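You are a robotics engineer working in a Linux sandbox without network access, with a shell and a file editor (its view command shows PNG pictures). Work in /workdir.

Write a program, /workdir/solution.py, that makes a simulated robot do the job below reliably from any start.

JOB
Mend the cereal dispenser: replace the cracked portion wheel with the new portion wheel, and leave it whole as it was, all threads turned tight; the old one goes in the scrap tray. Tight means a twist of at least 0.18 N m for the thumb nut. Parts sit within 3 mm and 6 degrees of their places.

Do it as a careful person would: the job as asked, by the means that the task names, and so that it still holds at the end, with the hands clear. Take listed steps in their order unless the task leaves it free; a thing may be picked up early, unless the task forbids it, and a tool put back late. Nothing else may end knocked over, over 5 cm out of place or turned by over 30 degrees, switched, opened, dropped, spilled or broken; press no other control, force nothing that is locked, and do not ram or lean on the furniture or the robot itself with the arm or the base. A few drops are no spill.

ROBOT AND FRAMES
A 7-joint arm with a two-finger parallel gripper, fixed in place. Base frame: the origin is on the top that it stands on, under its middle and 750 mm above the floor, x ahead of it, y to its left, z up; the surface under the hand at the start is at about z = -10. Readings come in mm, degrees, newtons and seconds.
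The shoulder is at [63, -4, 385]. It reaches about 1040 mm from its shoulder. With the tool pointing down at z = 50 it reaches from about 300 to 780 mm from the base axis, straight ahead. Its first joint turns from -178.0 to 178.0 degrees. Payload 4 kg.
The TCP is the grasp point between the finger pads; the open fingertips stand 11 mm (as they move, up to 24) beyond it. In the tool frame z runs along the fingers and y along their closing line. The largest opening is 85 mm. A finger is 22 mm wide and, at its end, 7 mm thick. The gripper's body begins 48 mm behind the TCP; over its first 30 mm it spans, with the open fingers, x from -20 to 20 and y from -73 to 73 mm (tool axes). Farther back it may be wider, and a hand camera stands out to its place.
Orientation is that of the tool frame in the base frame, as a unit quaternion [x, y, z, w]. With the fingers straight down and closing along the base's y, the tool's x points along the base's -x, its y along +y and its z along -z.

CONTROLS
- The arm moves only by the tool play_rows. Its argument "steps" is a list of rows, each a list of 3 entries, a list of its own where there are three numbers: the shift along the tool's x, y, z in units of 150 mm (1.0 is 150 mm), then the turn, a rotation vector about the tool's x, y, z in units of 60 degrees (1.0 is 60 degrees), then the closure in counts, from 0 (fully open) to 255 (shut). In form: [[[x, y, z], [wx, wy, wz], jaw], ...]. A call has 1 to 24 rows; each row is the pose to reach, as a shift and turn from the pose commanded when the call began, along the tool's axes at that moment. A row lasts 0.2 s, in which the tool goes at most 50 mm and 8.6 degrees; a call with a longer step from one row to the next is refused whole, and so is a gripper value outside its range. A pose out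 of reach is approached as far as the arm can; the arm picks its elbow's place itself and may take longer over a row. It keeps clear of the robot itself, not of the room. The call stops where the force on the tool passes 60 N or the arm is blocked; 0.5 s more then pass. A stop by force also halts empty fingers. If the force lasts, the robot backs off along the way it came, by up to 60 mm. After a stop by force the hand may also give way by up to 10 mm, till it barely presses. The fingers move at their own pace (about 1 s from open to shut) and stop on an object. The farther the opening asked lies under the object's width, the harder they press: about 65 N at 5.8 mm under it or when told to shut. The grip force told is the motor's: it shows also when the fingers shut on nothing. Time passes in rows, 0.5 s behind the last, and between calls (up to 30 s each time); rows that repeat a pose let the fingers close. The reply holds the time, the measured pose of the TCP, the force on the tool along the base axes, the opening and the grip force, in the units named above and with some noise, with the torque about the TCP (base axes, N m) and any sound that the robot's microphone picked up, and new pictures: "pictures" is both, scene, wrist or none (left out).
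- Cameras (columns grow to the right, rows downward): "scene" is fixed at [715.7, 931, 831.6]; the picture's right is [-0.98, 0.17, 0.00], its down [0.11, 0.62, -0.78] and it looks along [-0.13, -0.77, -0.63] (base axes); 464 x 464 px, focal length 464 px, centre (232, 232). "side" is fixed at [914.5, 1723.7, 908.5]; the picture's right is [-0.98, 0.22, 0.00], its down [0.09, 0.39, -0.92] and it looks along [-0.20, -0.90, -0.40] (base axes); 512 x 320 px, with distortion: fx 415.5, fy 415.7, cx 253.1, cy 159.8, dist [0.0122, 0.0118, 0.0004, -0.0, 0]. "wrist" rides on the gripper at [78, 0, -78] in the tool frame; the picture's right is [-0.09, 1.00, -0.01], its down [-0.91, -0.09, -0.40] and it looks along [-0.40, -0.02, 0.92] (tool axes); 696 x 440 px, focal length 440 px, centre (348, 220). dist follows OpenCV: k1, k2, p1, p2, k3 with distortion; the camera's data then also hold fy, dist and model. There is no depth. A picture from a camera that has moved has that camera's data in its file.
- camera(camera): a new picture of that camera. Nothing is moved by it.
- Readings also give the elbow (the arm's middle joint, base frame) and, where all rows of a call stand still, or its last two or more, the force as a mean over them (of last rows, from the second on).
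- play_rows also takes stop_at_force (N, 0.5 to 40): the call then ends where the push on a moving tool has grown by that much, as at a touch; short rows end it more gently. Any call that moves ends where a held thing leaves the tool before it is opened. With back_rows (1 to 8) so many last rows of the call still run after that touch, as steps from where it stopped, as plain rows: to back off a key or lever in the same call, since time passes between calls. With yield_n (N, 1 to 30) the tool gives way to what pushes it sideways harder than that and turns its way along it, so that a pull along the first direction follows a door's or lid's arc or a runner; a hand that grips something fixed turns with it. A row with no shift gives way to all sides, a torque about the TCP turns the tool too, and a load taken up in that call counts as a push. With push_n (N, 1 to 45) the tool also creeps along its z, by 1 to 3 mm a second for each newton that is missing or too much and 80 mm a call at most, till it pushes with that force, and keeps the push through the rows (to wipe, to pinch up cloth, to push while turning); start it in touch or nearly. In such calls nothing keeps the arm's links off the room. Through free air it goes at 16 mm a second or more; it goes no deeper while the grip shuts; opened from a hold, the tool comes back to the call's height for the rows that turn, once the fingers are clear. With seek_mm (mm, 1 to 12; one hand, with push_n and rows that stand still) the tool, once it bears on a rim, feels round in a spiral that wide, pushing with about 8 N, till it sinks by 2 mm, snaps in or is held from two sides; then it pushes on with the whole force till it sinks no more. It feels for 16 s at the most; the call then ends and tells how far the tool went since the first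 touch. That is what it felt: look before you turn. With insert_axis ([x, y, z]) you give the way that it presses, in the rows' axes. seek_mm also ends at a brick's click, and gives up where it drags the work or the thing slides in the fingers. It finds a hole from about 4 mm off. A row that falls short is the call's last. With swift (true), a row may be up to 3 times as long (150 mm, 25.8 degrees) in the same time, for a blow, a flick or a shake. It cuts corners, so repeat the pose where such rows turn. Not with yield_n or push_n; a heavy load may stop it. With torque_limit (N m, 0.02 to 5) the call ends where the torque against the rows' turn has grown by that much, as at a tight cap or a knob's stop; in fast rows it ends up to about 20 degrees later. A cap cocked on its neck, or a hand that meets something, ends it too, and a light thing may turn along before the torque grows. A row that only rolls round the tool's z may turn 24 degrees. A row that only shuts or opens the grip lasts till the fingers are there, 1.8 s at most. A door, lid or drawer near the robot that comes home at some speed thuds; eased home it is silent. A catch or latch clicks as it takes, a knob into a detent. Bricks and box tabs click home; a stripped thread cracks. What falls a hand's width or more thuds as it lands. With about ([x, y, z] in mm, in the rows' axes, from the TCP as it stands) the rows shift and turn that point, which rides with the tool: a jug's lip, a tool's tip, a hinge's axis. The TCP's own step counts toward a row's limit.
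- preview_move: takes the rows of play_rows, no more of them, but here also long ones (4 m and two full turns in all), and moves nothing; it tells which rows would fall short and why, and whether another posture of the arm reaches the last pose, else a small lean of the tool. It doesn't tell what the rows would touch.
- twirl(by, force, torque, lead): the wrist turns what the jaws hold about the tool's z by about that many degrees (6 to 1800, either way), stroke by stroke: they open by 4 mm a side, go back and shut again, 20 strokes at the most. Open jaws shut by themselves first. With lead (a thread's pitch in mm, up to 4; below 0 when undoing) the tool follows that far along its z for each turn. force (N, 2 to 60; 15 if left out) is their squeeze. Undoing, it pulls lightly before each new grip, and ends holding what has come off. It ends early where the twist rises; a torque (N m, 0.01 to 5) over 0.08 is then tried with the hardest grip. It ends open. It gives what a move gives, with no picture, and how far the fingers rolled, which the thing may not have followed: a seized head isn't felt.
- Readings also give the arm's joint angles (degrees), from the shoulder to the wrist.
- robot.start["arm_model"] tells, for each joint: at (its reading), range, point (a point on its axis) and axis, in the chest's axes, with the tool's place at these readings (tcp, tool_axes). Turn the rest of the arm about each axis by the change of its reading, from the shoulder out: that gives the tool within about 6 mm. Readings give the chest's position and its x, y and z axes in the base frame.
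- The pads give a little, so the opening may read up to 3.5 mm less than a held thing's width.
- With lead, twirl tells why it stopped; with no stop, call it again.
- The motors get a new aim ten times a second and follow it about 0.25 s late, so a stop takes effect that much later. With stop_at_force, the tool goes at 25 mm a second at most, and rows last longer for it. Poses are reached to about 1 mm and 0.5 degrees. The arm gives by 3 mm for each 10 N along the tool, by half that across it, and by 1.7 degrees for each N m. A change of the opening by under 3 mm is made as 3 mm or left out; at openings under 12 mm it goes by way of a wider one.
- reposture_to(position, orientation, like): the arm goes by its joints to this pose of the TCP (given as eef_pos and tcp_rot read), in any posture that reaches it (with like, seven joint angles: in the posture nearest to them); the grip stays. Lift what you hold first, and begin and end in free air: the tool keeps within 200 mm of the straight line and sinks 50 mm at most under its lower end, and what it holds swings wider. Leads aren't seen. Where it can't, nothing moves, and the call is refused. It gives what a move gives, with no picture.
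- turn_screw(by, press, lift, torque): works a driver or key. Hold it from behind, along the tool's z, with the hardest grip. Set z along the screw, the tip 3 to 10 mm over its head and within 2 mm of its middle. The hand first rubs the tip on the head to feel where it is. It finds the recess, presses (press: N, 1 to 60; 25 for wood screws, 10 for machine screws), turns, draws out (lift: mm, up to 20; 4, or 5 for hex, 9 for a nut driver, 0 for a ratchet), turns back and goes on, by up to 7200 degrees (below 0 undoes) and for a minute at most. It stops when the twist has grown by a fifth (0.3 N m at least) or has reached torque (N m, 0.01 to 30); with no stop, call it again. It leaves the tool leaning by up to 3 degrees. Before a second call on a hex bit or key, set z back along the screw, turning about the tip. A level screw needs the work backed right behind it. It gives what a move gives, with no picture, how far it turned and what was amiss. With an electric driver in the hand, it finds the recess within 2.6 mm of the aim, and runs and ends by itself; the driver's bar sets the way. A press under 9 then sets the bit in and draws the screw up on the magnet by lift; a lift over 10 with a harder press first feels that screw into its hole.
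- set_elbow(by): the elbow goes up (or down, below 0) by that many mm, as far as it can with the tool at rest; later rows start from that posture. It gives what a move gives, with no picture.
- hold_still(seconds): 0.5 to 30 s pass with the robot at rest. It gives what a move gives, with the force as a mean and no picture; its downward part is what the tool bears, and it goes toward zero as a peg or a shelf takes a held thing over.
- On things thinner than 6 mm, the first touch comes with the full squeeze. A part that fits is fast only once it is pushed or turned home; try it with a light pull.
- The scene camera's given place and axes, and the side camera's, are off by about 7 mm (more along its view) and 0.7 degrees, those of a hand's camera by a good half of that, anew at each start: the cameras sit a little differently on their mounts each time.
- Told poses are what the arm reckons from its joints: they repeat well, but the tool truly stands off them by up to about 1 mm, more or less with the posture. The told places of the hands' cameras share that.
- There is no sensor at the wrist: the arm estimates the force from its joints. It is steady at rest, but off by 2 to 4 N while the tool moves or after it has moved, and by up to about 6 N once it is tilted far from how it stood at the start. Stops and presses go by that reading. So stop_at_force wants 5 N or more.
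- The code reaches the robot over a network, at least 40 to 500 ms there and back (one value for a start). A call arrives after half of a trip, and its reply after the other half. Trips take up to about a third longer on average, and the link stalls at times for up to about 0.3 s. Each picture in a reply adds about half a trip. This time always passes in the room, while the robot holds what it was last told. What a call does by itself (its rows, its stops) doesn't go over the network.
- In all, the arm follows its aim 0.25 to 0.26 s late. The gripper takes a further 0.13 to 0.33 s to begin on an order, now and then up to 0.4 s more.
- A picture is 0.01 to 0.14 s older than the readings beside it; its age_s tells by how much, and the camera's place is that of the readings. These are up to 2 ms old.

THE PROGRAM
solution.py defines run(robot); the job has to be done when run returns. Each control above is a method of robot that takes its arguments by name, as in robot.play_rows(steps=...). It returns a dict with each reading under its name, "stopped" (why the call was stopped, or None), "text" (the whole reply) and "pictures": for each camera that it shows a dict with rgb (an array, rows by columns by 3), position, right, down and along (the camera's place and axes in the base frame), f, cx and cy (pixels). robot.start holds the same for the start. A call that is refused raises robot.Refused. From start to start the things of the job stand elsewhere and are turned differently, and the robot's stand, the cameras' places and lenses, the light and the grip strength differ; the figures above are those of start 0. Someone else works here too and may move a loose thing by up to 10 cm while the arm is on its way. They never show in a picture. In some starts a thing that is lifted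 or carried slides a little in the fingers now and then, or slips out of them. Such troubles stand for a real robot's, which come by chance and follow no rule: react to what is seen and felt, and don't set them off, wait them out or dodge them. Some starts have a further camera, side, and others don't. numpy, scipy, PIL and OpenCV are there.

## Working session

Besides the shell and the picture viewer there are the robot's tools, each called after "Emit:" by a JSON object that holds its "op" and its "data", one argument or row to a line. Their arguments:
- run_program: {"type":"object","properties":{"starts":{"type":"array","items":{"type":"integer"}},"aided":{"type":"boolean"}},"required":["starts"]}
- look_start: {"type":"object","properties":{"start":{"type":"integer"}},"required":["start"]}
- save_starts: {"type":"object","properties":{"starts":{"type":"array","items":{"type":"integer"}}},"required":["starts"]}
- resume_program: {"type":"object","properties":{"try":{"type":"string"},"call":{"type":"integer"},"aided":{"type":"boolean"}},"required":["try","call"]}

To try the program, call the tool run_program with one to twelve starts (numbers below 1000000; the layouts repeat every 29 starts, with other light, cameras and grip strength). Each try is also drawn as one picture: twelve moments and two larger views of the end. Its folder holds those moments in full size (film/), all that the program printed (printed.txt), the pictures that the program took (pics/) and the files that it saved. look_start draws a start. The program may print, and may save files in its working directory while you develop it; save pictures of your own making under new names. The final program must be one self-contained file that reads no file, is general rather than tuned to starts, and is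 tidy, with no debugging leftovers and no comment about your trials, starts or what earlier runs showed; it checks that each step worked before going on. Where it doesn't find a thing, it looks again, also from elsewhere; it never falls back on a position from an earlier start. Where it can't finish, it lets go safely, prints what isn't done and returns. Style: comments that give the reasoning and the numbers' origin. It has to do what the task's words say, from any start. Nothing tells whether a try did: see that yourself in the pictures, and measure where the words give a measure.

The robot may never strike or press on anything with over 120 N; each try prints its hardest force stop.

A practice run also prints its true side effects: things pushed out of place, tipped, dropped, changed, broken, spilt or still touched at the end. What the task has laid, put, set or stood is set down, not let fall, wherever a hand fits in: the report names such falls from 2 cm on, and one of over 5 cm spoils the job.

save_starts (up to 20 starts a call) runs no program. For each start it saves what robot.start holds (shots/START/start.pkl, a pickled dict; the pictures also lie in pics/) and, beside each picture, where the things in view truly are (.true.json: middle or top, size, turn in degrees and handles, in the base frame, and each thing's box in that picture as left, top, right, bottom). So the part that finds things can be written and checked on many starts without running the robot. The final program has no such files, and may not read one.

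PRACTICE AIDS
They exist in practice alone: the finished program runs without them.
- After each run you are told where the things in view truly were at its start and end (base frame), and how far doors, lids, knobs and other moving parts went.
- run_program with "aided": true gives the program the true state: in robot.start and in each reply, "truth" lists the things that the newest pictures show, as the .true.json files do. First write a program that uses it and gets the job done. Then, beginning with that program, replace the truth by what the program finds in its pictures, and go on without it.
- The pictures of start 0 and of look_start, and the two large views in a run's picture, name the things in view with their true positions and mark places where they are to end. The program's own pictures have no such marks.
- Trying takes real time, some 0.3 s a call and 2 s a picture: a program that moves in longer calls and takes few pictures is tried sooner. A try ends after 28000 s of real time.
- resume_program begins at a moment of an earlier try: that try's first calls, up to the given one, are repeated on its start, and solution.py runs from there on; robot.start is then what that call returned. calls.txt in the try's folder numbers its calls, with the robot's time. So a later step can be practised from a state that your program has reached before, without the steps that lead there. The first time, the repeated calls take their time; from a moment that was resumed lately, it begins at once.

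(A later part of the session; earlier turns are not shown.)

```bash
cd /workdir && cat src/30_view.py src/35_eye.py
```

```text
# ---------------------------------------------------------------- seeing

class View:
    """A picture together with the camera that took it."""

    def __init__(self, picture):
        axes = np.column_stack([picture["right"], picture["down"], picture["along"]])
        self.told = self.pose = frame(picture["position"], Rotation.from_matrix(axes).as_matrix())
        self.rgb = np.float32(picture["rgb"])
        self.focal = np.array([picture["f"], picture.get("fy", picture["f"])])
        self.centre = np.array([picture["cx"], picture["cy"]]) - 0.5  # counted from a pixel's middle
        self.bend = picture.get("dist", (0, 0))[:2]  # the further terms stay under a pixel
        self.open = np.ones(self.rgb.shape[:2], np.float32)
        self.channels = {}

    def channel(self, colour):
        """The picture in one of the colour measures, smoothed by about a pixel against the grain."""
        if colour not in self.channels:
            self.channels[colour] = cv2.GaussianBlur(colour(self.rgb), (0, 0), 0.9)
        return self.channels[colour]

    def pixels(self, points, pose=None):
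        seen = carried(inv(self.pose if pose is None else pose), points)
        flat = seen[..., :2] / np.maximum(seen[..., 2:], 1e-3)
        spread = np.minimum((flat ** 2).sum(-1, keepdims=True), 1.5)
        return flat * (1 + self.bend[0] * spread + self.bend[1] * spread ** 2) * self.focal + self.centre

    def hide_fingers(self, tool, width):
        """Marks the pixels that the fingers cover: a pad 22 by 7 mm, and the wider link behind it."""
        cover = np.zeros(self.open.shape, np.uint8)
        tip = finger_tip(width)
        for side in (-1, 1):
            corners = np.array([(x, side * (width / 2 + y), tip + z) for x in (-12, 12)
                                for y, z in ((-0.8, 1.5), (9, 1.5), (20, -14), (24, -60), (-0.8, -60))])
            paint(cover, [cv2.convexHull(np.float32(self.pixels(carried(tool, corners))))[:, 0]])
        self.open = np.float32(1 - cover)

    def level(self, image, cells, z):
        """The image as it lies on the level z, at an array of x, y cells."""
        return sample(image, self.pixels(raised(cells, z)))


def sample(image, pixels):
    """The image's values at a two-dimensional array of pixels; 0 outside it."""
    pixels = np.float32(np.clip(pixels, -9, 9999))
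    return cv2.remap(image, pixels[..., 0], pixels[..., 1], cv2.INTER_LINEAR)


def dispenser_guesses(views):
    """Likely places of the dispenser in pictures from afar, the likeliest first.

    From the side it is a dark lid over an orange band over a white cup on a dark base.
    """
    places = grid((300, 0), 850, 10)  # of these, the ones within the arm's reach are tried
    places = places[(np.abs(norm(places - BASE, axis=-1) - 520) < 300) & (unit(places - BASE)[..., 0] > -0.25)]
    total = np.zeros(len(places))
    for view in views:
        rgb = cv2.GaussianBlur(view.rgb, (0, 0), 0.8) / np.median(view.rgb.reshape(-1, 3), axis=0)  # without its cast
        offset = view.pose[:2, 3] - places
        facing = np.degrees(np.arctan2(offset[:, 1], offset[:, 0]))[:, None]
        front, all_round = facing + np.linspace(-70, 70, 9), facing + np.arange(0, 360, 30)
        best = np.zeros(len(places))
        for scale in (0.88, 0.92, 0.96, 1.0, 1.04):  # covers the sizes and the table's height
            def ring(radius, z, angles):
                return view.level(rgb, places[:, None] + scale * radius * toward(angles), scale * z)
            band, cup = ring(63, 122, front), ring(64, 103, front)
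            lid, base = ring(48, 234, all_round), ring(76, 88, front)
            bright = np.maximum(white(cup), 0.05)
            # Each sign is scaled to be about 1 where the colours are as they should be.
            signs = (red(band) / (band.max(-1) + 0.1) / 0.4, (bright - base.max(-1)) / (bright + 0.2) / 0.5,
                     (1 - lid.max(-1)) / 0.5, 1 - np.ptp(lid, axis=-1) / 0.3, 1 - red(cup) / bright)
            best = np.maximum(best, np.prod([np.clip(sign, 0, 1).mean(1) for sign in signs], axis=0))
        total += best
    guesses = []
    while len(guesses) < 4 and total.max() > 0:
        guesses.append(places[total.argmax()])
        total[norm(places - guesses[-1], axis=1) < 120] = 0  # the dispenser's width
    return guesses


def robust_solution(misses, start, tolerance):
    """The unknowns that bring the misses (pixels) nearest to 0, ignoring those far over tolerance.

    The unknowns are counted in their expected spreads round 0. Neighbouring edge
    points err together, so each counts as if it were good to only 2 pixels.
    """
    unknowns, steps = np.array(start, float), np.eye(len(start))
    for _ in range(6):
        miss = misses(unknowns)
        slopes = np.array([misses(unknowns + 1e-3 * step) - miss for step in steps]) / 1e-3
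        weighted = slopes / (1 + (miss / tolerance) ** 2) ** 2 / 2 ** 2
        unknowns -= np.linalg.solve(weighted @ slopes.T + steps, weighted @ miss + unknowns)
    return unknowns


class Match:
    """A part's outline in a view, and the strongest edge within reach pixels of each of its points.

    support is the share of the visible outline that has its edge within 1.6 pixels, the pictures' blur.
    """

    def __init__(self, view, part, pose, scale, reach):
        def project(points):
            return view.pixels(carried(pose, scale * points))
        points, along, out = part.shape.outline(carried(inv(pose), view.pose[:3, 3]) / scale)
        pixels = project(points)
        tangent = unit(project(points + 0.3 * along) - pixels)
        normal = tangent[:, ::-1] * (1, -1)
        normal *= np.sign((normal * (project(points + 0.3 * out) - pixels)).sum(1))[:, None]
        offsets = np.arange(-reach - 1, reach + 1.1, 0.5)
        line = pixels[:, None] + offsets[:, None] * normal[:, None]
        image = view.channel(part.colour)
        profile = sum(sample(image, line + aside * tangent[:, None]) for aside in (-2, 0, 2)) / 3
        free = sample(view.open, line) > 0.99
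        fall = (profile[:, :-2] - profile[:, 2:]) * (free[:, :-2] & free[:, 2:])
        rows, peak = np.arange(len(fall)), fall[:, 1:-1].argmax(1) + 1
        before, top, after = (fall[rows, peak + i] for i in (-1, 0, 1))  # a parabola through these finds the peak
        offset = offsets[peak + 1] + 0.25 * (before - after) / np.minimum(before - 2 * top + after, -1e-6)
        visible = free[:, np.abs(offsets) <= 2].all(1)
        found = visible & (top > 1.5) & (top >= before) & (top >= after) & (before * after > 0)
        self.view, self.points, self.normal = view, points[found], normal[found]
        self.pixels = (pixels + offset[:, None] * normal)[found]
        self.length = max(part.shape.SHOWS * max(visible.sum(), 0.3 * len(points)), 30)  # a short piece fits anywhere
        self.support = (found & (np.abs(offset) < 1.6)).sum() / self.length

    def misses(self, pose, scale, camera=None):
        pixels = self.view.pixels(carried(pose, scale * self.points), camera)
        return ((pixels - self.pixels) * self.normal).sum(1)


def attitudes(part, fallen):
    """The rotations in which a part is looked for: upright ones, or else all of them, about 30 degrees apart."""
    spins = np.arange(0, max(part.period, 1), 20 if fallen else 7.5)
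    tilts = [tilt * toward(angle) for tilt in (range(0, 181, 30) if fallen else (0,))
             for angle in np.linspace(0, 360, int(1 + 11 * np.sin(np.radians(tilt))), endpoint=False)]
    return [turn((*tilt, 0)) @ turn((0, 0, spin)) for tilt in tilts for spin in spins]


class Eye:
    """Finds the parts in the hand camera's pictures."""

    # How far a first guess may be off: mm along and degrees about the part's axes.
    STANDING = np.array((8, 8, 0.6, 0.1, 0.1, 8))  # upright on a known level
    ROUGH = np.array((15, 15, 15, 0, 0, 8))  # before the table's height and the scale are known
    LOOSE = np.array((5, 5, 5, 6, 6, 8))  # on its seat, but perhaps not fully home
    FALLEN = np.array((8, 8, 8, 15, 15, 15))  # in any attitude
    # Between the pads a part can slide and swivel, but hardly move along their closing line.
    HELD = np.array((4, 0.3, 4, 0.5, 6, 6))
    # Edges of the background support an outline to about 0.3; those of the part itself to 0.7 or more.
    SURE, PLAIN, CERTAIN = 0.55, 0.7, 0.8
    GRAIN = 5.0  # grey levels by which a plain surface varies
    CELL = 2.0  # of the maps that are searched: half the thickness of a vane

    def __init__(self):
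        self.scale, self.table = 0.98, -5.0  # the middles of their ranges, until they are measured
        self.fault = np.eye(4)  # the camera's true place, counted from the one told

    def level(self, height):
        """The z of a nominal height over the table."""
        return self.table + self.scale * height

    def centre(self, part, pose):
        return pose[:3, 3] + pose[:3, 2] * self.scale * part.shape.level

    def lowest(self, part, pose):
        return carried(pose, self.scale * part.shape.points)[:, 2].min()

    def resting(self, part, rotation, place, z):
        """The pose of a part that is turned like that, with its centre over the place and its lowest point at z."""
        pose = frame(rotation=rotation)
        return shifted(pose, *(place - self.centre(part, pose)[:2]), z - self.lowest(part, pose))

    def fit(self, views, part, pose, slack, pivot=None):
        """Draws a pose onto the edges in the views. Gives it with its Match in each of them.

        The slack is counted in the axes of pivot, by default those of the part's top.
        """
        if pivot is None:
            pivot = pose @ frame((0, 0, part.shape.height * self.scale))
        slack = np.r_[slack[:5], slack[5] if part.period else 0]

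        def posed(unknowns):
            return nudged(pivot, unknowns * slack) @ inv(pivot) @ pose

        def misses(unknowns):
            return np.concatenate([match.misses(posed(unknowns), self.scale) for match in matches])
        unknowns = np.zeros(6)
        widest = slack[0] * views[0].focal[0] / norm((pivot - views[0].pose)[:3, 3])
        for reach in np.rint(np.geomspace(max(widest, 6), 2.6, 5)):  # from the whole slack down to 3 pixels
            matches = [Match(view, part, posed(unknowns), self.scale, reach) for view in views]
            unknowns = robust_solution(misses, unknowns, reach / 2)
        return posed(unknowns), [Match(view, part, posed(unknowns), self.scale, 6) for view in views]

    def refine(self, view, part, pose, slack, pivot=None):
        """A fit in one view. Gives the pose with its support."""
        pose, (match,) = self.fit([view], part, pose, slack, pivot)
        return pose, match.support

    def likeness(self, view, part, poses, middle, reach):
        """For each pose at middle, a map of how well the part's colour fills its shape if it is shifted from there.

        It is a correlation from -1 to 1, so that a pale part counts as much as bold clutter.
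        """
        eye, level = view.pose[:3, 3], np.mean([self.centre(part, pose)[2] for pose in poses])
        margin = int(part.shape.radius / self.CELL + 15)
        cells = grid(middle, reach + margin * self.CELL, self.CELL)
        image = view.level(view.channel(part.colour), cells, level)
        seen = view.level(view.open, cells, level) > 0.99
        image[~seen] = np.median(image[seen]) if seen.any() else 0

        def project(pose, points):
            ray = carried(pose, self.scale * points) - eye
            return (eye[:2] + ray[:, :2] * (level - eye[2]) / ray[:, 2:] - middle) / self.CELL + margin
        for pose in poses:
            pattern = part.shape.pattern(partial(project, pose), 2 * margin + 1) / 2
            mean, square = (cv2.filter2D(image ** power, -1, np.abs(pattern)) for power in (1, 2))
            score = cv2.filter2D(image, -1, pattern) / np.sqrt(square - mean ** 2 + self.GRAIN ** 2)
            yield score[margin:-margin, margin:-margin]

    def guesses(self, views, part, rotations, middle, levels, reach, each=1):
        """First guesses for a fit: the poses of the greatest likeness, at most each of them for one place."""
        shifts, peaks, taken = grid((0, 0), reach, self.CELL), [], []
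        for z in levels:
            poses = [self.resting(part, rotation, middle, z) for rotation in rotations]
            for pose, *scores in zip(poses, *(self.likeness(view, part, poses, middle, reach) for view in views)):
                score = np.mean(scores, axis=0)
                top = (score > 0.1) & (score == cv2.dilate(score, np.ones((15, 15))))
                peaks += [peak + (pose,) for peak in zip(score[top], shifts[top]) if norm(peak[1]) <= reach]
        peaks.sort(key=lambda peak: -peak[0])
        for score, shift, pose in peaks:
            if len(taken) == 40 or score < 0.4 * peaks[0][0]:
                break
            if sum(norm(shift - other) < 15 for other in taken) < each:
                taken.append(shift)
                yield shifted(pose, *shift)

    def find(self, view, part, middle, z, reach, slack=STANDING, least=SURE, possible=lambda pose: True):
        """The part's pose if it shows within reach of middle with its lowest point near z, else None."""
        levels = z + slack[2] * np.array((0, -1.5, 1.5) if slack is self.ROUGH else (0,))
        best, rotations = None, attitudes(part, slack is self.FALLEN)
        for guess in self.guesses([view], part, rotations, middle, levels, reach, 1 if slack is self.STANDING else 3):
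            pose, support = self.refine(view, part, guess, slack)
            if support > least and possible(pose):
                best, least = pose, support
            if least > self.CERTAIN:
                break
        return best

    def make_out(self, views, part, pose):
        """How a part lies that has been glimpsed at that pose, from views from several sides; None if it isn't there.

        Upright and upside down can both fit fairly well, so the pose that explains the most edges is taken.
        The worst view is left out, as the dispenser may be in its way.
        """
        middle, levels = self.centre(part, pose)[:2], self.lowest(part, pose) + np.array((0, -18, 18))
        fits = []
        for guess in self.guesses(views, part, attitudes(part, True), middle, levels, 30, each=40):
            pose, matches = self.fit(views, part, guess, self.FALLEN)
            matches = sorted(matches, key=lambda match: match.support)[1:]
            fits.append((sum((match.support - self.SURE) * match.length for match in matches), pose))
        evidence, pose = max(fits, key=lambda fit: fit[0], default=(0, None))
        trace("make_out", part, evidence, pose)
        return pose if evidence > 0 else None

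    def calibrate(self, sightings):
        """Measures the camera's fault, the table's height and the dispenser's scale.

        They are what makes seated parts, seen from several sides, come out at the same place.
        sightings holds (part, view, pose found in it). Gives the parts' poses, or None if they don't agree.
        """
        parts = list(dict.fromkeys(part for part, _, _ in sightings))
        firsts = {part: pose for part, _, pose in sightings}

        def unpack(unknowns):
            # The spreads of the fault follow the task's figures for a hand camera.
            fault = nudged(np.eye(4), unknowns[:6] * (3.5, 3.5, 8, 0.35, 0.35, 0.35))
            table, scale = -5 + 6 * unknowns[6], 0.98 + 0.04 * unknowns[7]
            poses = {part: upright(firsts[part][:2, 3] + 30 * own[:2], table + scale * part.seat,
                                   yaw_of(firsts[part]) + 10 * own[2] * bool(part.period))
                     for part, own in zip(parts, unknowns[8:].reshape(-1, 3))}
            return fault, table, scale, poses

        def misses(unknowns):
            fault, _, scale, poses = unpack(unknowns)
            return np.concatenate([match.misses(poses[part], scale, match.view.told @ fault)
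                                   for part, match in matches])
        unknowns = np.zeros(8 + 3 * len(parts))
        matches = [(part, Match(view, part, pose, self.scale, 3)) for part, view, pose in sightings]
        for tolerance in (40, 8, 2):  # pixels; the views disagree by tens of them at first
            unknowns = robust_solution(misses, unknowns, tolerance)
        for reach in (4, 2, 0):
            self.fault, self.table, self.scale, poses = unpack(unknowns)
            for _, view, _ in sightings:
                view.pose = view.told @ self.fault
            if reach:
                matches = [(part, Match(view, part, poses[part], self.scale, reach)) for part, view, _ in sightings]
                unknowns = robust_solution(misses, unknowns, reach / 2)
        supports = [Match(view, part, poses[part], self.scale, 6).support for part, view, _ in sightings]
        trace("calibrate", np.array(supports))
        return poses if np.median(supports) > self.SURE else None
```

```bash
cd /workdir && cat src/40_arm.py src/50_table.py
```

```text
# ---------------------------------------------------------------- the arm

# From robot.start["arm_model"]: the first joint's axis, the shoulder's height, the wrist's centre
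# behind the TCP, and how near and far it can be from the shoulder (243 and 735, less a reserve).
BASE, SHOULDER_Z, WRIST, NEAREST, FARTHEST = np.array([60.0, 0.0]), 385.0, 309.5, 256.0, 724.0
WIDEST = 85.0  # the largest opening


class Trouble(Exception):
    """A step has not worked out."""


def finger_tip(width):
    """How far the tips stand beyond the TCP: they swing on 57 mm links, from 11 mm open to 24 shut."""
    return np.sqrt(57 ** 2 - (width / 2 - 5.5) ** 2) - 32.7


def wrist_of(tool):
    """The wrist's centre, counted from the shoulder."""
    return tool[:3, 3] - WRIST * tool[:3, 2] - (*BASE, SHOULDER_Z)


def in_reach(tool):
    return NEAREST <= norm(wrist_of(tool)) <= FARTHEST


def drawn_in(tool):
    """The pose, shifted on its level as far as it takes to come within reach."""
    wrist = wrist_of(tool)
    out = norm(wrist[:2])
    allowed = np.clip(out, NEAREST + 1, np.sqrt((FARTHEST - 1) ** 2 - wrist[2] ** 2))
    return shifted(tool, *(wrist[:2] * (allowed / out - 1)))


def ducked(tool):
    """The pose, lowered if it is too far out to be reached at its height."""
    wrist = wrist_of(tool)
    return shifted(tool, z=min(np.sqrt(max(FARTHEST ** 2 - wrist[:2] @ wrist[:2], 0)) - wrist[2], 0))


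def bearing(place):
    return heading(place[:2] - BASE)


def twist_of(tool):
    """The tool's heading against the arm's, which is about the last joint's angle."""
    return wrapped(yaw_of(tool) - bearing(tool[:2, 3]))


def lean_of(tool):
    return 180 - tilt_of(tool)


def sweep(start, end, start_twist, step=45.0):
    """Poses from start to end, one for each row.

    They go round the base, as the arm can't pass close by it, and never take the
    last joint through its end.
    """
    def terms(tool, twist):
        lean = turn_of(tool @ inv(pointing_down((0, 0), 0, yaw_of(tool))))
        return np.array([norm(tool[:2, 3] - BASE), bearing(tool[:2, 3]), tool[2, 3], twist, *lean])
    first, last = terms(start, start_twist), terms(end, twist_of(end))
    change = last - first
    length = norm([change[0], np.radians(change[1]) * max(first[0], last[0]), change[2]])
    count = int(max(length / step, norm([change[1] + change[3], *change[4:]]) / 7.8)) + 1  # a row may turn by 8.6
    poses = []
    for radius, angle, z, twist, *lean in np.linspace(first, last, count + 1)[1:]:
        rotation = turn(lean) @ pointing_down((0, 0), 0, angle + twist)[:3, :3]
        poses.append(ducked(frame((*(BASE + radius * toward(angle)), z), rotation)))
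    return poses


class Arm:
    """Moves by poses in the base frame.

    The arm misses its aim by a millimetre or so, and that drifts only over seconds. So all
    rows are counted from the measured pose, which takes most of it out of short moves.
    """

    def __init__(self, robot):
        self.robot, self.opening = robot, WIDEST
        self.note(robot.start)

    def note(self, reply):
        self.reply, self.width = reply, reply["width"]
        self.pose = frame(reply["eef_pos"], Rotation.from_quat(reply["tcp_rot"]).as_matrix())
        joint = reply["joint angles"][6]
        self.twist = joint + wrapped(twist_of(self.pose) - joint)

    def order(self, control, **arguments):
        try:
            self.note(control(**arguments))
        except self.robot.Refused as refusal:
            raise Trouble(f"a move was refused ({refusal})") from refusal

    def send(self, changes, **options):
        """One call of rows, each a shift and a turn in the tool's axes. True if it ran to its end."""
        jaw = int(np.clip(round(255 * (1 - self.opening / WIDEST)), 0, 255))
        steps = [[list(row[:3] / 150), list(row[3:] / 60), jaw] for row in np.array(changes, float)]
        self.order(self.robot.play_rows, steps=steps, **options)
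        return not self.reply["stopped"] and "out of reach" not in self.reply["text"]

    def follow(self, poses, **options):
        """Plays a row for each pose, or several where the step is too long for one (50 mm, 8.6 degrees)."""
        rows = []
        for start, end in zip([self.pose] + poses, poses):
            step = change_of(start, end)
            count = int(max(norm(step[:3]) / 48, norm(step[3:]) / 8.2)) + 1
            rows += [nudged(start, step * (i + 1) / count) for i in range(count)]
        return all(self.send([change_of(self.pose, row) for row in rows[first:first + 21]], **options)
                   for first in range(0, len(rows), 21))  # 21 rows turn by less than half a turn

    def go(self, *stations, step=44.0):
        """Moves through free air."""
        poses, twist = [self.pose], self.twist
        for station in stations:
            poses += sweep(poses[-1], station, twist, step)
            twist = twist_of(station)
        if not self.follow(poses[1:] + poses[-1:]):
            raise Trouble("the arm did not arrive: " + (self.reply["stopped"] or "out of reach"))

    def feel(self, tool, force=7.0, along=UP):
        """Moves to a pose along a line. False if it meets something before.

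        The force is the least that stands clear of the 2 to 4 N by which the arm's estimate wanders.
        """
        back = along * ((self.pose - tool)[:3, 3] @ along)
        shifts = np.linspace(back, 0, int(norm(back) / 4.5) + 2)[1:]  # such moves make 5 mm a row at most
        return self.follow([shifted(tool, *shift) for shift in shifts], stop_at_force=force)

    def roll(self, degrees, lead, rate, **options):
        """Turns about the tool's z by rate degrees a row and advances by lead mm a turn."""
        shares = np.linspace(0, 1, int(np.ceil(abs(degrees) / rate)) + 1)[1:, None]
        return self.send(shares * (0, 0, lead * degrees / 360, 0, 0, degrees), **options)

    def grip(self, opening):
        self.opening = opening
        self.send([np.zeros(6)])

    def release(self, opening):
        """Eases the squeeze off before opening, as a light part jumps when it is let go at once."""
        for stage in (self.width - 0.5, self.width + 3, opening):
            self.grip(stage)

    def cramped(self):
        """Whether the upper arm leans back or the wrist has turned over, as it can close to the base."""
        _, shoulder, _, _, forearm, wrist, _ = self.reply["joint angles"]
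        return shoulder < 0 or wrist < 0 or abs(forearm) > 85

    def unfold(self):
        """Goes high up into the plain posture, in which the hand can turn far either way."""
        self.follow(sweep(self.pose, shifted(self.pose, z=max(400 - self.pose[2, 3], 0)), self.twist))
        angle, twist = bearing(self.pose[:, 3]), float(np.clip(self.twist, -110, 110))
        out = np.clip(norm(self.pose[:2, 3] - BASE), 380, 560)
        tool = pointing_down(BASE + out * toward(angle), 430, angle + twist)
        if self.cramped():
            self.order(self.robot.reposture_to, position=list(tool[:3, 3]), like=[angle, 20, 0, 80, 0, 80, twist],
                       orientation=list(Rotation.from_matrix(tool[:3, :3]).as_quat()))
        else:
            self.go(tool)


# ---------------------------------------------------------------- the table

class Table:
    """A map of the table: where its top has been seen bare, and how high the rest can be at most."""

    CELL = 5.0
    TALLEST = 265.0  # the leaflet's height, which is assumed wherever nothing better is known

    def __init__(self, z, axis, views):
        self.z, self.axis, self.tray = z, axis, None
        self.cells = grid(BASE, 950, self.CELL)
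        self.heights = np.full(self.cells.shape[:2], self.TALLEST)
        beside = np.abs(self.distance(axis) - 180) < 50  # most of a ring round the dispenser is bare top
        colours = np.vstack([view.level(view.rgb, self.cells, z)[beside & self.in_sight(view)] for view in views])
        self.hue = np.median(self.hue_of(colours), axis=0)
        for view in views:
            self.add(view)

    @staticmethod
    def hue_of(rgb):
        """The ratios of the colours, which shadows leave alone."""
        return np.diff(np.log(rgb + 8), axis=-1)

    def ground(self, place):
        """The level on which a thing at that place stands; the tray's floor is 5 mm thick."""
        return self.z + 5 * (self.tray is not None and norm(place - self.tray) < 70)

    def distance(self, place):
        return norm(self.cells - place[:2], axis=-1)

    def at(self, layer, places):
        cell = np.rint((places[..., :2] - self.cells[0, 0]) / self.CELL)
        column, row = np.moveaxis(np.clip(cell, 0, len(layer) - 1).astype(int), -1, 0)
        return layer[row, column]

    def in_sight(self, view):
        """The cells that the view shows, unless the dispenser could be in the way."""
        cover = np.zeros(view.open.shape, np.uint8)
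        rings = ((105, 0), (105, 92), (68, 240))  # the radius and height of its foot, its base's top and its lid
        body = np.vstack([raised(self.axis + arc(radius), self.z + z) for radius, z in rings])
        if (carried(inv(view.pose), body)[:, 2] > 0).all():
            paint(cover, [cv2.convexHull(np.float32(view.pixels(body)))[:, 0]])
        near = self.distance(view.pose[:, 3]) < 650  # farther off the top is seen at too flat an angle
        return near & (view.level(view.open * (1 - cover), self.cells, self.z) > 0.99)

    def bare_in(self, view):
        """The cells that look like the bare top: smooth, of its hue, and not overexposed.

        Its brightness and hue vary by a few percent with the grain. The leaflet's blank panels can look
        the same, so only the largest such patch counts, and only if it is larger than they are.
        """
        rgb = cv2.GaussianBlur(view.rgb, (0, 0), 1.6)
        rough = cv2.morphologyEx(np.log(rgb + 8), cv2.MORPH_GRADIENT, np.ones((7, 7))).mean(-1)
        plain = (rough < 0.07) & (norm(self.hue_of(rgb) - self.hue, axis=-1) < 0.08) & (rgb.mean(-1) < 245)
        plain = (view.level(np.float32(plain), self.cells, self.z) > 0.99) & self.in_sight(view)
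        plain = cv2.morphologyEx(np.uint8(plain), cv2.MORPH_OPEN, np.ones((3, 3)))
        _, patches = cv2.connectedComponents(plain, connectivity=4)
        sizes = np.bincount(patches.ravel(), plain.ravel())
        return (sizes >= max(sizes.max(), (200 / self.CELL) ** 2))[patches]

    def add(self, view):
        """Lowers the heights under every line of sight that ends on the bare top."""
        bare, eye = self.bare_in(view), view.pose[:3, 3]
        for height in np.arange(0, min(self.TALLEST, eye[2] - self.z - 30), 20):
            ends = eye[:2] + (self.cells - eye[:2]) / (1 - height / (eye[2] - self.z))
            self.heights[self.at(bare, ends) & (self.heights > height)] = height

    def room(self, height):
        """How far each cell is from anything over that height, and from the table's edge."""
        low = self.heights <= height
        # Other tables stand close by; only the top that the dispenser stands on counts.
        _, patches = cv2.connectedComponents(np.uint8(low | (self.distance(self.axis) < 150)), connectivity=4)
        low &= patches == self.at(patches, self.axis)
        return self.CELL * cv2.distanceTransform(np.uint8(low), cv2.DIST_L2, 5)

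    def could_bear(self, pose, radius):
        """Whether a part could lie there: over the top, and by the dispenser, in the tray or in the open."""
        place = pose[:2, 3]
        in_the_open = (self.heights[self.distance(place) < radius] < 200).any()
        return pose[2, 3] > self.z - 5 and (norm(place - self.axis) < 150 or self.ground(place) > self.z or in_the_open)

    def tray_in(self, view):
        """The middle of the scrap tray, a red square of 135 to 155 mm with a rim 30 mm high, or None."""
        cells = grid(view.pose[:2, 3], 600, 2.5)
        ruddy = np.float32(view.channel(red) / (10 - view.channel(dark)) > 0.4)
        for loop in outlines(ruddy):  # the gaps that a wheel in it leaves are filled
            paint(ruddy, [cv2.convexHull(loop)[:, 0]])
        covered = np.minimum(*(view.level(ruddy, cells, self.z + z) for z in (0, 28))) > 0.5
        unseen = np.minimum(*(view.level(view.open, cells, self.z + z) for z in (0, 28))) < 0.99
        unseen = cv2.dilate(np.uint8(unseen), np.ones((5, 5)))
        for loop in outlines(covered):
            middle, sides, _ = cv2.minAreaRect(loop)
            whole = unseen[loop[:, 0, 1], loop[:, 0, 0]].mean() < 0.2
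            square = cv2.contourArea(loop) > 0.87 * np.prod(sides)
            if whole and square and all(120 < 2.5 * side < 175 for side in sides):
                return cells[0, 0] + 2.5 * np.array(middle)
        return None
```

```bash
cd /workdir && cat src/60_hand.py
```

```text
# ---------------------------------------------------------------- handling parts

def underside():
    """Points on the hand's underside in the tool's axes, with 12 mm to spare all round."""
    blocks = (((-23, 23), (-48, 48), 24),  # fingertips, opened for the widest part
              ((-32, 32), (-70, 70), -10),  # their links
              ((-57, 57), (-85, 85), -48),  # the body
              ((57, 117), (-60, 60), -58))  # the camera
    return np.array([(x, y, z) for xs, ys, z in blocks for x in np.linspace(*xs, 6) for y in np.linspace(*ys, 9)])


class Hand:
    """Looks for parts, takes them, carries them, and sets them on the table or on their seats."""

    UNDERSIDE = underside()
    SPINDLE, POSTS, CORNERS = 173.0, 126.0, 112.0  # the bare dispenser's heights, and its base's half diagonal
    GAP = 22.0  # how much wider than a part the fingers open: ample for a miss, yet they pass between its neighbours
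    TWIST = 135.0  # the last joint ends at 178 degrees; the elbow's swing can take up the rest

    def __init__(self, robot, parts):
        self.robot, self.parts = robot, parts
        self.arm, self.eye = Arm(robot), Eye()
        self.mount = inv(self.arm.pose) @ View(robot.start["pictures"]["wrist"]).told
        self.table = None
        self.berths = {}  # the middle, radius and top that parts will have on the table
        self.held = self.hold = None  # the part in the fingers, and its pose in the tool's axes

    # ---- looking

    def look(self):
        view = View(self.robot.camera(camera="wrist")["pictures"]["wrist"])
        view.pose = view.told @ self.eye.fault
        view.hide_fingers(self.arm.pose, self.arm.width)
        return view

    def look_at(self, place, z, distance, twist=None, lean=0.0):
        """A view with that point in its middle, or as near to that as reach and room allow."""
        angle = bearing(place)
        twist = np.clip(self.arm.twist, -110, 110) if twist is None else twist
        rotation = turn((*(lean * toward(angle)), 0)) @ pointing_down((0, 0), 0, angle + twist)[:3, :3]
        sight = rotation @ (self.mount[:3, 3] + distance * self.mount[:3, 2])
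        tool = drawn_in(frame(raised(place, z) - sight, rotation))
        while self.table and self.overlap(carried(tool, self.UNDERSIDE), None).max() > 0:
            tool = drawn_in(shifted(tool, z=20))
        self.arm.opening = WIDEST
        self.travel(tool)
        return self.look()

    def search(self, near):
        """Views of the table: of a place from two sides, then of all of it within reach, the nearest first."""
        side = 1 if self.arm.twist > 0 else -1
        rings = ((330, 35), (600, 21))  # radius and step: about 200 mm apart, half a view's height from 440 mm
        places = [BASE + out * toward(angle) for out, step in rings for angle in range(-105, 106, step)]
        places.sort(key=lambda place: norm(place - near))
        for place, twist in [(near, 90 * side)] + [(place, -90 * side) for place in (near, *places)]:
            if place is near or self.table.room(0)[self.table.distance(place) < 150].any():
                view = self.look_at(place, self.eye.table, 440, twist)
                self.table.add(view)
                yield view, place

    def seated(self, part):
        """Whether it is up on the dispenser, whose lowest seat is 90 mm over the table."""
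        return part is not self.held and part.pose is not None and part.pose[2, 3] > self.eye.table + 60

    def spot(self, part, view, middle, reach, least=Eye.PLAIN, askew=False):
        """Notes the part's pose if the view shows it at a free place or on its seat, standing or else askew."""
        def apart(pose):
            """Rules out the leaflet's drawings, and another thing's rim or knob."""
            gaps = [norm(pose[:2, 3] - other) - (10 if askew else 0.7 * radius)
                    for other, radius, _ in self.standing(part)]
            return min(gaps) > 10 and self.table.could_bear(pose, part.shape.radius)

        def at_home(pose):
            return norm((pose - part.home)[:3, 3]) < part.shape.radius
        eye, axis, ground = self.eye, self.table.axis, self.table.ground(middle)
        z, slack = (ground + 18, Eye.ASKEW) if askew else (ground, Eye.STANDING)  # 18 is half a low thing's height
        pose = eye.find(view, part, middle, z, reach, slack, least, apart)
        if pose is None and norm(middle - axis) < reach + part.shape.radius:
            slack = Eye.ASKEW if askew else Eye.LOOSE
            pose = eye.find(view, part, axis, part.home[2, 3], part.shape.radius, slack, least, at_home)
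        if pose is not None:
            self.note(part, pose)
        return pose is not None

    @staticmethod
    def note(part, pose):
        """Of the turns at which the part looks the same, this keeps the one that it had."""
        if part.pose is not None:
            change = wrapped(yaw_of(pose) - yaw_of(part.pose))
            real = wrapped(change, part.period) if part.period else 0
            pose = pose @ upright((0, 0), 0, real - change)
        part.pose = pose

    def confirm(self, part, view):
        """Whether a further view shows the part as it is thought to lie. If so, its pose is refined."""
        pose, support = self.eye.refine(view, part, part.pose, 2 * Eye.LOOSE)
        trace("confirm", part, part.pose, pose, support)
        agrees = support > Eye.PLAIN and norm((pose - part.pose)[:3, 3]) < 15
        if agrees:
            part.pose = pose
        return agrees

    def locate(self, part, near):
        """Searches till the part shows, and shows again at that place from closer by and from another side.

        A part is far more likely to stand than to lie askew, so two views are tried for that first.
        """
        views = self.search(near)
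        while pair := list(islice(views, 2)):
            for askew, (view, middle) in product((False, True), pair):
                if self.spot(part, view, middle, 260, askew=askew):
                    place = part.pose[:2, 3]
                    closer = self.look_at(place, part.pose[2, 3], 300, 0)
                    if self.spot(part, closer, place, 20) or self.confirm(part, closer):
                        return
                    part.pose = None
        raise Trouble(f"the {part.name} is nowhere to be seen")

    # ---- keeping clear

    def standing(self, apart_from):
        """The middle, radius and top of the dispenser's fixed pieces and of the parts."""
        scale = self.eye.scale
        things = [(self.table.axis, scale * self.CORNERS, self.eye.level(self.POSTS)),
                  (self.table.axis, 20, self.eye.level(self.SPINDLE))]
        return things + [(part.pose[:2, 3], scale * part.shape.radius, part.pose[2, 3] + scale * part.shape.height)
                         for part in self.parts if part.pose is not None and part is not apart_from]

    def overlap(self, points, apart_from):
        """How deep each of the points lies in whatever may stand at its place."""
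        tops = self.eye.table + self.table.at(self.table.heights, points)
        tops[norm(points[:, :2] - self.table.axis, axis=1) < self.CORNERS + 25] = self.eye.table
        for middle, radius, top in self.standing(apart_from):
            tops[(norm(points[:, :2] - middle, axis=1) < radius) & (tops < top)] = top
        return tops - points[:, 2]

    def awkwardness(self, tool, part):
        """A cost for working on a part with the tool there: reach counts most, then room for the hand."""
        reached = in_reach(tool) and in_reach(shifted(tool, z=70))
        twist = abs(twist_of(tool))
        crowding = np.maximum(self.overlap(carried(tool, self.UNDERSIDE), part), 0).mean()
        return 1e4 * (not reached) + 1e3 * (twist > self.TWIST) + 20 * crowding + 0.05 * twist

    def travel(self, tool):
        """Goes to a pose: straight up, across over all that stands on the way, and straight down.

        Below the height that is known to be clear, the hand feels its way.
        """
        if self.table is None:
            self.arm.go(tool)
            return
        if self.arm.cramped() and tool[2, 3] + norm((tool - self.arm.pose)[:2, 3]) > 200:
            self.arm.unfold()
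        start, points = self.arm.pose, self.UNDERSIDE
        if self.held:  # the part may slide down as far as the fingertips
            radius = self.eye.scale * self.held.shape.radius + 12
            foot = np.vstack([arc(share * radius) for share in (0.1, 0.4, 0.7, 1)])
            points = np.vstack([points, carried(self.hold, raised(foot, -self.held.depth))])
        way = [start] + sweep(start, tool, self.arm.twist, 15)
        clear = [pose[2, 3] + self.overlap(carried(pose, points), self.held).max() for pose in way]

        def above(pose, z):
            return shifted(pose, z=max(z - pose[2, 3], 0))
        first, last, low = above(start, max(clear) + 12), above(tool, max(clear) + 12), above(tool, clear[-1] + 3)
        self.arm.go(first, first, last, last, low)  # a repeated pose keeps the arm from cutting the corner
        if low[2, 3] > tool[2, 3] and not self.arm.feel(tool):
            self.arm.feel(tool)  # the first stop may have been the estimate's noise

    def reserve(self, part):
        """Picks a place on the bare table for the part, close to the dispenser and with room for the hand.

        It is best well inside the arm's reach, so that the part stays there if someone moves it.
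        """
        table, scale = self.table, self.eye.scale
        self.berths.pop(part, None)
        room, headroom = table.room(0), table.room(80)
        for middle, extent, top in self.standing(part) + list(self.berths.values()):
            room = np.minimum(room, table.distance(middle) - extent)
            if top > self.eye.table + 80:
                headroom = np.minimum(headroom, table.distance(middle) - extent)
        radius, out = max(scale * part.shape.radius, 35), np.abs(table.distance(BASE) - 490)
        # The cost is the way from the dispenser, plus what is wanting of 28 mm round the part, of 115 mm for
        # the hand and its camera, and of the easy reach from 370 to 610 mm. Each want has a limit.
        cost = table.distance(table.axis)
        for want, weight, most in ((radius + 28 - room, 12, 18), (115 - headroom, 5, 45), (out - 120, 4, 90)):
            cost += np.where(want > most, np.inf, weight * np.maximum(want, 0))
        if np.isinf(cost.min()):
            return False
        self.berths[part] = (table.cells.reshape(-1, 2)[cost.argmin()], radius, self.eye.level(part.shape.height))
        return True

    # ---- taking

    def grasps(self, part):
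        """The poses, in the part's axes, from which the tool can grip it, each with a cost of its own.

        Leaning about the closing line brings parts at the edge of the workspace within reach.
        """
        scale = self.eye.scale
        for yaw in np.arange(22.5, 360, 45) if part.period == 45 else np.arange(0, 360, 15):  # the nut: between lobes
            # A keyed part's tab, along its y, has to be in the camera's sight.
            blind = part.period == 360 and abs(wrapped(yaw - 90)) > 65
            for aside in {-scale * part.wall, scale * part.wall}:
                for lean in (0, -10, 10, -20, 20):
                    tips = scale * part.shape.height - part.depth + 11 * np.sin(np.radians(abs(lean)))
                    grasp = nudged(pointing_down((0, 0), tips, yaw), (0, aside, 0, 0, lean, 0))
                    yield grasp @ frame((0, 0, -finger_tip(scale * part.width))), 30 * blind + 10 * abs(lean)

    def best_grasp(self, part):
        """The grasp that suits both the part's place and its seat."""
        places = [part.pose] if part.home is None else [part.pose, part.home]
        return min(self.grasps(part), key=lambda choice: choice[1] + sum(
            self.awkwardness(place @ choice[0], part) for place in places))[0]

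    def straddle(self, part, tool):
        """Lowers the open fingers round the part. False if they land on something."""
        self.arm.go(shifted(tool, z=part.depth + 8), step=20)
        return self.arm.feel(tool) or self.arm.feel(tool) or self.arm.pose[2, 3] < tool[2, 3] + 3

    def strayed(self, part):
        """Looks how far the part is from where it was thought to be: mm, or half the degrees. None if unseen."""
        expected = part.pose
        if self.seated(part):
            return 0.0
        view, place = self.look(), expected[:2, 3]
        askew = tilt_of(expected) > 5 or expected[2, 3] > self.table.ground(place) + 4
        if not (askew and self.confirm(part, view)) and not self.spot(part, view, place, 110, Eye.SURE):
            return None
        change = change_of(expected, part.pose)
        return max(norm(change[:3]), norm(change[3:]) / 2)

    def approach(self, part):
        """Brings the open fingers round the part, following it if it is moved meanwhile."""
        for _ in range(6):
            grasp = self.best_grasp(part)
            self.arm.opening = self.eye.scale * part.width + self.GAP
            hover = shifted(part.pose @ grasp, z=part.depth + 40)
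            self.travel(hover)
            if self.arm.pose[2, 3] > hover[2, 3] + 10:
                break
            strayed = self.strayed(part)
            trace("hover", part, strayed)
            if strayed is None:
                self.locate(part, part.pose[:2, 3])
            elif strayed < 8:  # a small miss is made up on the way down
                down = self.straddle(part, part.pose @ grasp)
                # In the hand's shadow the part may not show; the opening will tell whether it is there.
                if (self.strayed(part) or 0) < 5 and down:
                    return
                self.arm.go(hover, step=20)
        part.pose = None
        raise Trouble(f"the fingers do not get round the {part.name}")

    def close_on(self, part):
        self.arm.grip(0)
        self.held, self.hold = part, inv(self.arm.pose) @ part.pose
        self.hold[1, 3] = np.sign(self.hold[1, 3]) * self.eye.scale * part.wall  # the pads centre what they grip
        self.check_grip()

    def gripping(self):
        """The opening reads up to 3.5 mm under a part's width, and under 2 mm with nothing in it."""
        return (self.held is not None and self.arm.reply["grasp_force"] > 4 and self.arm.width > 2
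                and abs(self.arm.width - self.eye.scale * self.held.width) < 4)

    def check_grip(self):
        if not self.gripping():
            raise Trouble(f"the {self.held.name} is not between the fingers")

    def take(self, part):
        self.approach(part)
        seated = self.seated(part)
        self.close_on(part)
        trace("gripped", part, self.arm.pose @ self.hold)
        self.lift(part.entry + 6 if seated else 8)

    def lift(self, by):
        """Draws the part straight up. It weighs 2 N or so; a pull of 25 N means that it is caught."""
        tool = shifted(self.arm.pose, z=by)
        for _ in range(2):
            self.arm.feel(tool, 25)
            self.check_grip()
            if self.arm.pose[2, 3] > tool[2, 3] - 4:
                return
        raise Trouble(f"the {self.held.name} does not come free")

    def measure_hold(self):
        """Sees how the part sits in the fingers now, as it may have slid."""
        view, tool = self.look(), self.arm.pose
        pads = tool @ frame((0, 0, finger_tip(self.arm.width) - self.held.depth / 2))
        guesses = [nudged(pads, (0, 0, slide, 0, swivel, 0)) @ inv(pads) @ tool @ self.hold
                   for slide in range(0, self.held.depth, 6) for swivel in (0, -12, 12)]
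        fits = [self.eye.refine(view, self.held, guess, Eye.HELD, pads) for guess in guesses]
        best = max(support for _, support in fits)
        pose, support = next(fit for fit in fits if fit[1] > best - 0.08)  # the least change that fits as well
        trace("hold", self.held, tool @ self.hold, pose, support)
        if support > Eye.SURE:
            self.hold = inv(tool) @ pose

    # ---- setting down

    def foot(self):
        return (self.arm.pose @ self.hold)[2, 3]

    def lower(self, goal):
        """Lowers the part till it bears on something, 4 mm past the goal at most. Gives its height over the goal."""
        tool, z = goal @ inv(self.hold), goal[2, 3]
        for _ in range(4):
            before = self.foot()
            free = self.arm.feel(shifted(tool, z=z - 4 - (tool @ self.hold)[2, 3]))
            tool = self.arm.pose
            self.check_grip()
            # A stop in mid-air may be the estimate's noise; a real one comes again at the same height.
            if free or self.foot() < z + 2.5 or before - self.foot() < 1.5:
                break
        return self.foot() - z

    def let_go(self, pose):
        part, self.held = self.held, None
        part.pose = pose
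        self.arm.release(self.eye.scale * part.width + self.GAP)
        self.arm.go(shifted(self.arm.pose, z=part.depth + 40), step=20)

    def set_down(self, place):
        """Stands the part at a place on the table or in the tray."""
        part, z = self.held, self.table.ground(place)
        tool = min((upright(place, z, yaw) @ inv(self.hold) for yaw in range(0, 360, 10)),
                   key=lambda tool: self.awkwardness(tool, part))
        self.travel(shifted(tool, z=60))  # over a wheel's height, in case one has been moved here
        self.check_grip()
        if self.lower(tool @ self.hold) > 5:  # it has either slid in the fingers or met something
            self.measure_hold()
        if self.foot() > z + 10:
            self.table.heights[self.table.distance(place) < part.shape.radius] = 60
            raise Trouble(f"something is in the way of the {part.name}")
        pose = self.arm.pose @ self.hold
        trace("down", part, pose, z)
        self.let_go(upright(pose[:2, 3], z, yaw_of(pose)))

    def park(self):
        if not self.reserve(self.held):
            raise Trouble(f"there is no room on the table for the {self.held.name}")
        self.set_down(self.berths.pop(self.held)[0])

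    def offer(self, goal, rest):
        """Lowers the part over the goal till it stops at most rest mm above it; one try for each value taken.

        Where it catches on a rim, it is lifted, measured again and tried a little to one side.
        """
        part = self.held
        entry = self.eye.scale * part.entry
        self.travel(shifted(goal, z=entry + 20) @ inv(self.hold))
        # The seats leave about 1 mm of play, so the tries lie about that far apart.
        asides = [(0, 0), (0, 0), *(1.1 * toward(np.arange(6) * 60)), *(2.2 * toward(np.arange(6) * 60 + 30))]
        for count, aside in enumerate(asides):
            self.check_grip()
            if count % 4 < 2:
                self.measure_hold()
            swivel = (0, 0, 2, -2)[count % 4] * (part.period == 360)  # a tab may have caught on a post
            aim = shifted(goal @ upright((0, 0), 0, swivel), *aside)
            self.arm.go(shifted(aim, z=entry + 6) @ inv(self.hold), step=20)
            left = self.lower(aim)
            trace("offer", part, count, left, self.arm.pose @ self.hold)
            if left > rest and count % 4 == 1:
                self.measure_hold()
            if self.foot() < goal[2, 3] + rest:
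                yield
            self.lift(goal[2, 3] + entry + 20 - self.foot())
        raise Trouble(f"the {part.name} does not go onto its seat")

    def seat(self):
        """Puts the part on its seat and sees that it sits there after the fingers have left."""
        part = self.held
        next(self.offer(part.home, 3.0))
        self.let_go(part.home)
        for _ in range(4):
            turned = self.check_seat(part)
            if abs(turned) < 3.5:  # well within the job's 6 degrees
                return
            # What runs free on the spindle may spin as the pads leave it. It is turned back where it sits.
            self.approach(part)
            self.close_on(part)
            self.arm.roll(turned, 0, 3)
            self.let_go(part.home)
        raise Trouble(f"the {part.name} does not stay turned as it was")

    def check_seat(self, part):
        """Sees that the part sits within the job's 3 mm and 6 degrees, from here or else from two more sides.

        Gives the degrees by which it is turned about the spindle.
        """
        further = (self.look_at(self.table.axis, part.home[2, 3] + part.shape.level, 230, twist) for twist in (70, -70))
        for view in chain([self.look()], further):
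            pose, support = self.eye.refine(view, part, part.home, Eye.LOOSE)
            trace("seated", part, part.home, pose, support)
            aside, above = norm((pose - part.home)[:2, 3]), (pose - part.home)[2, 3]
            if support > Eye.SURE and max(aside, above) < 2.8 and tilt_of(pose) < 5:
                return change_of(part.home, pose)[5]
        part.pose = None
        raise Trouble(f"the {part.name} does not sit right")

    def recover(self):
        """Gets the hand free and empty after a mishap. What it still holds is set on the table if it comes free."""
        part = self.held
        for _ in range(3):
            if not self.gripping():
                break
            over_dispenser = norm((self.arm.pose @ self.hold)[:2, 3] - self.table.axis) < self.CORNERS
            with suppress(Trouble):
                self.lift(max(self.eye.level(part.seat + part.entry) - self.foot(), 0) * over_dispenser + 10)
                self.park()
        if self.gripping():  # it is never let go in the air
            self.arm.feel(shifted(self.arm.pose, z=self.eye.table - self.foot()))
        if self.held:
            self.held = part.pose = None
            self.arm.release(min(self.arm.width + self.GAP, WIDEST))
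        self.arm.feel(ducked(shifted(self.arm.pose, z=50)), 25)
```

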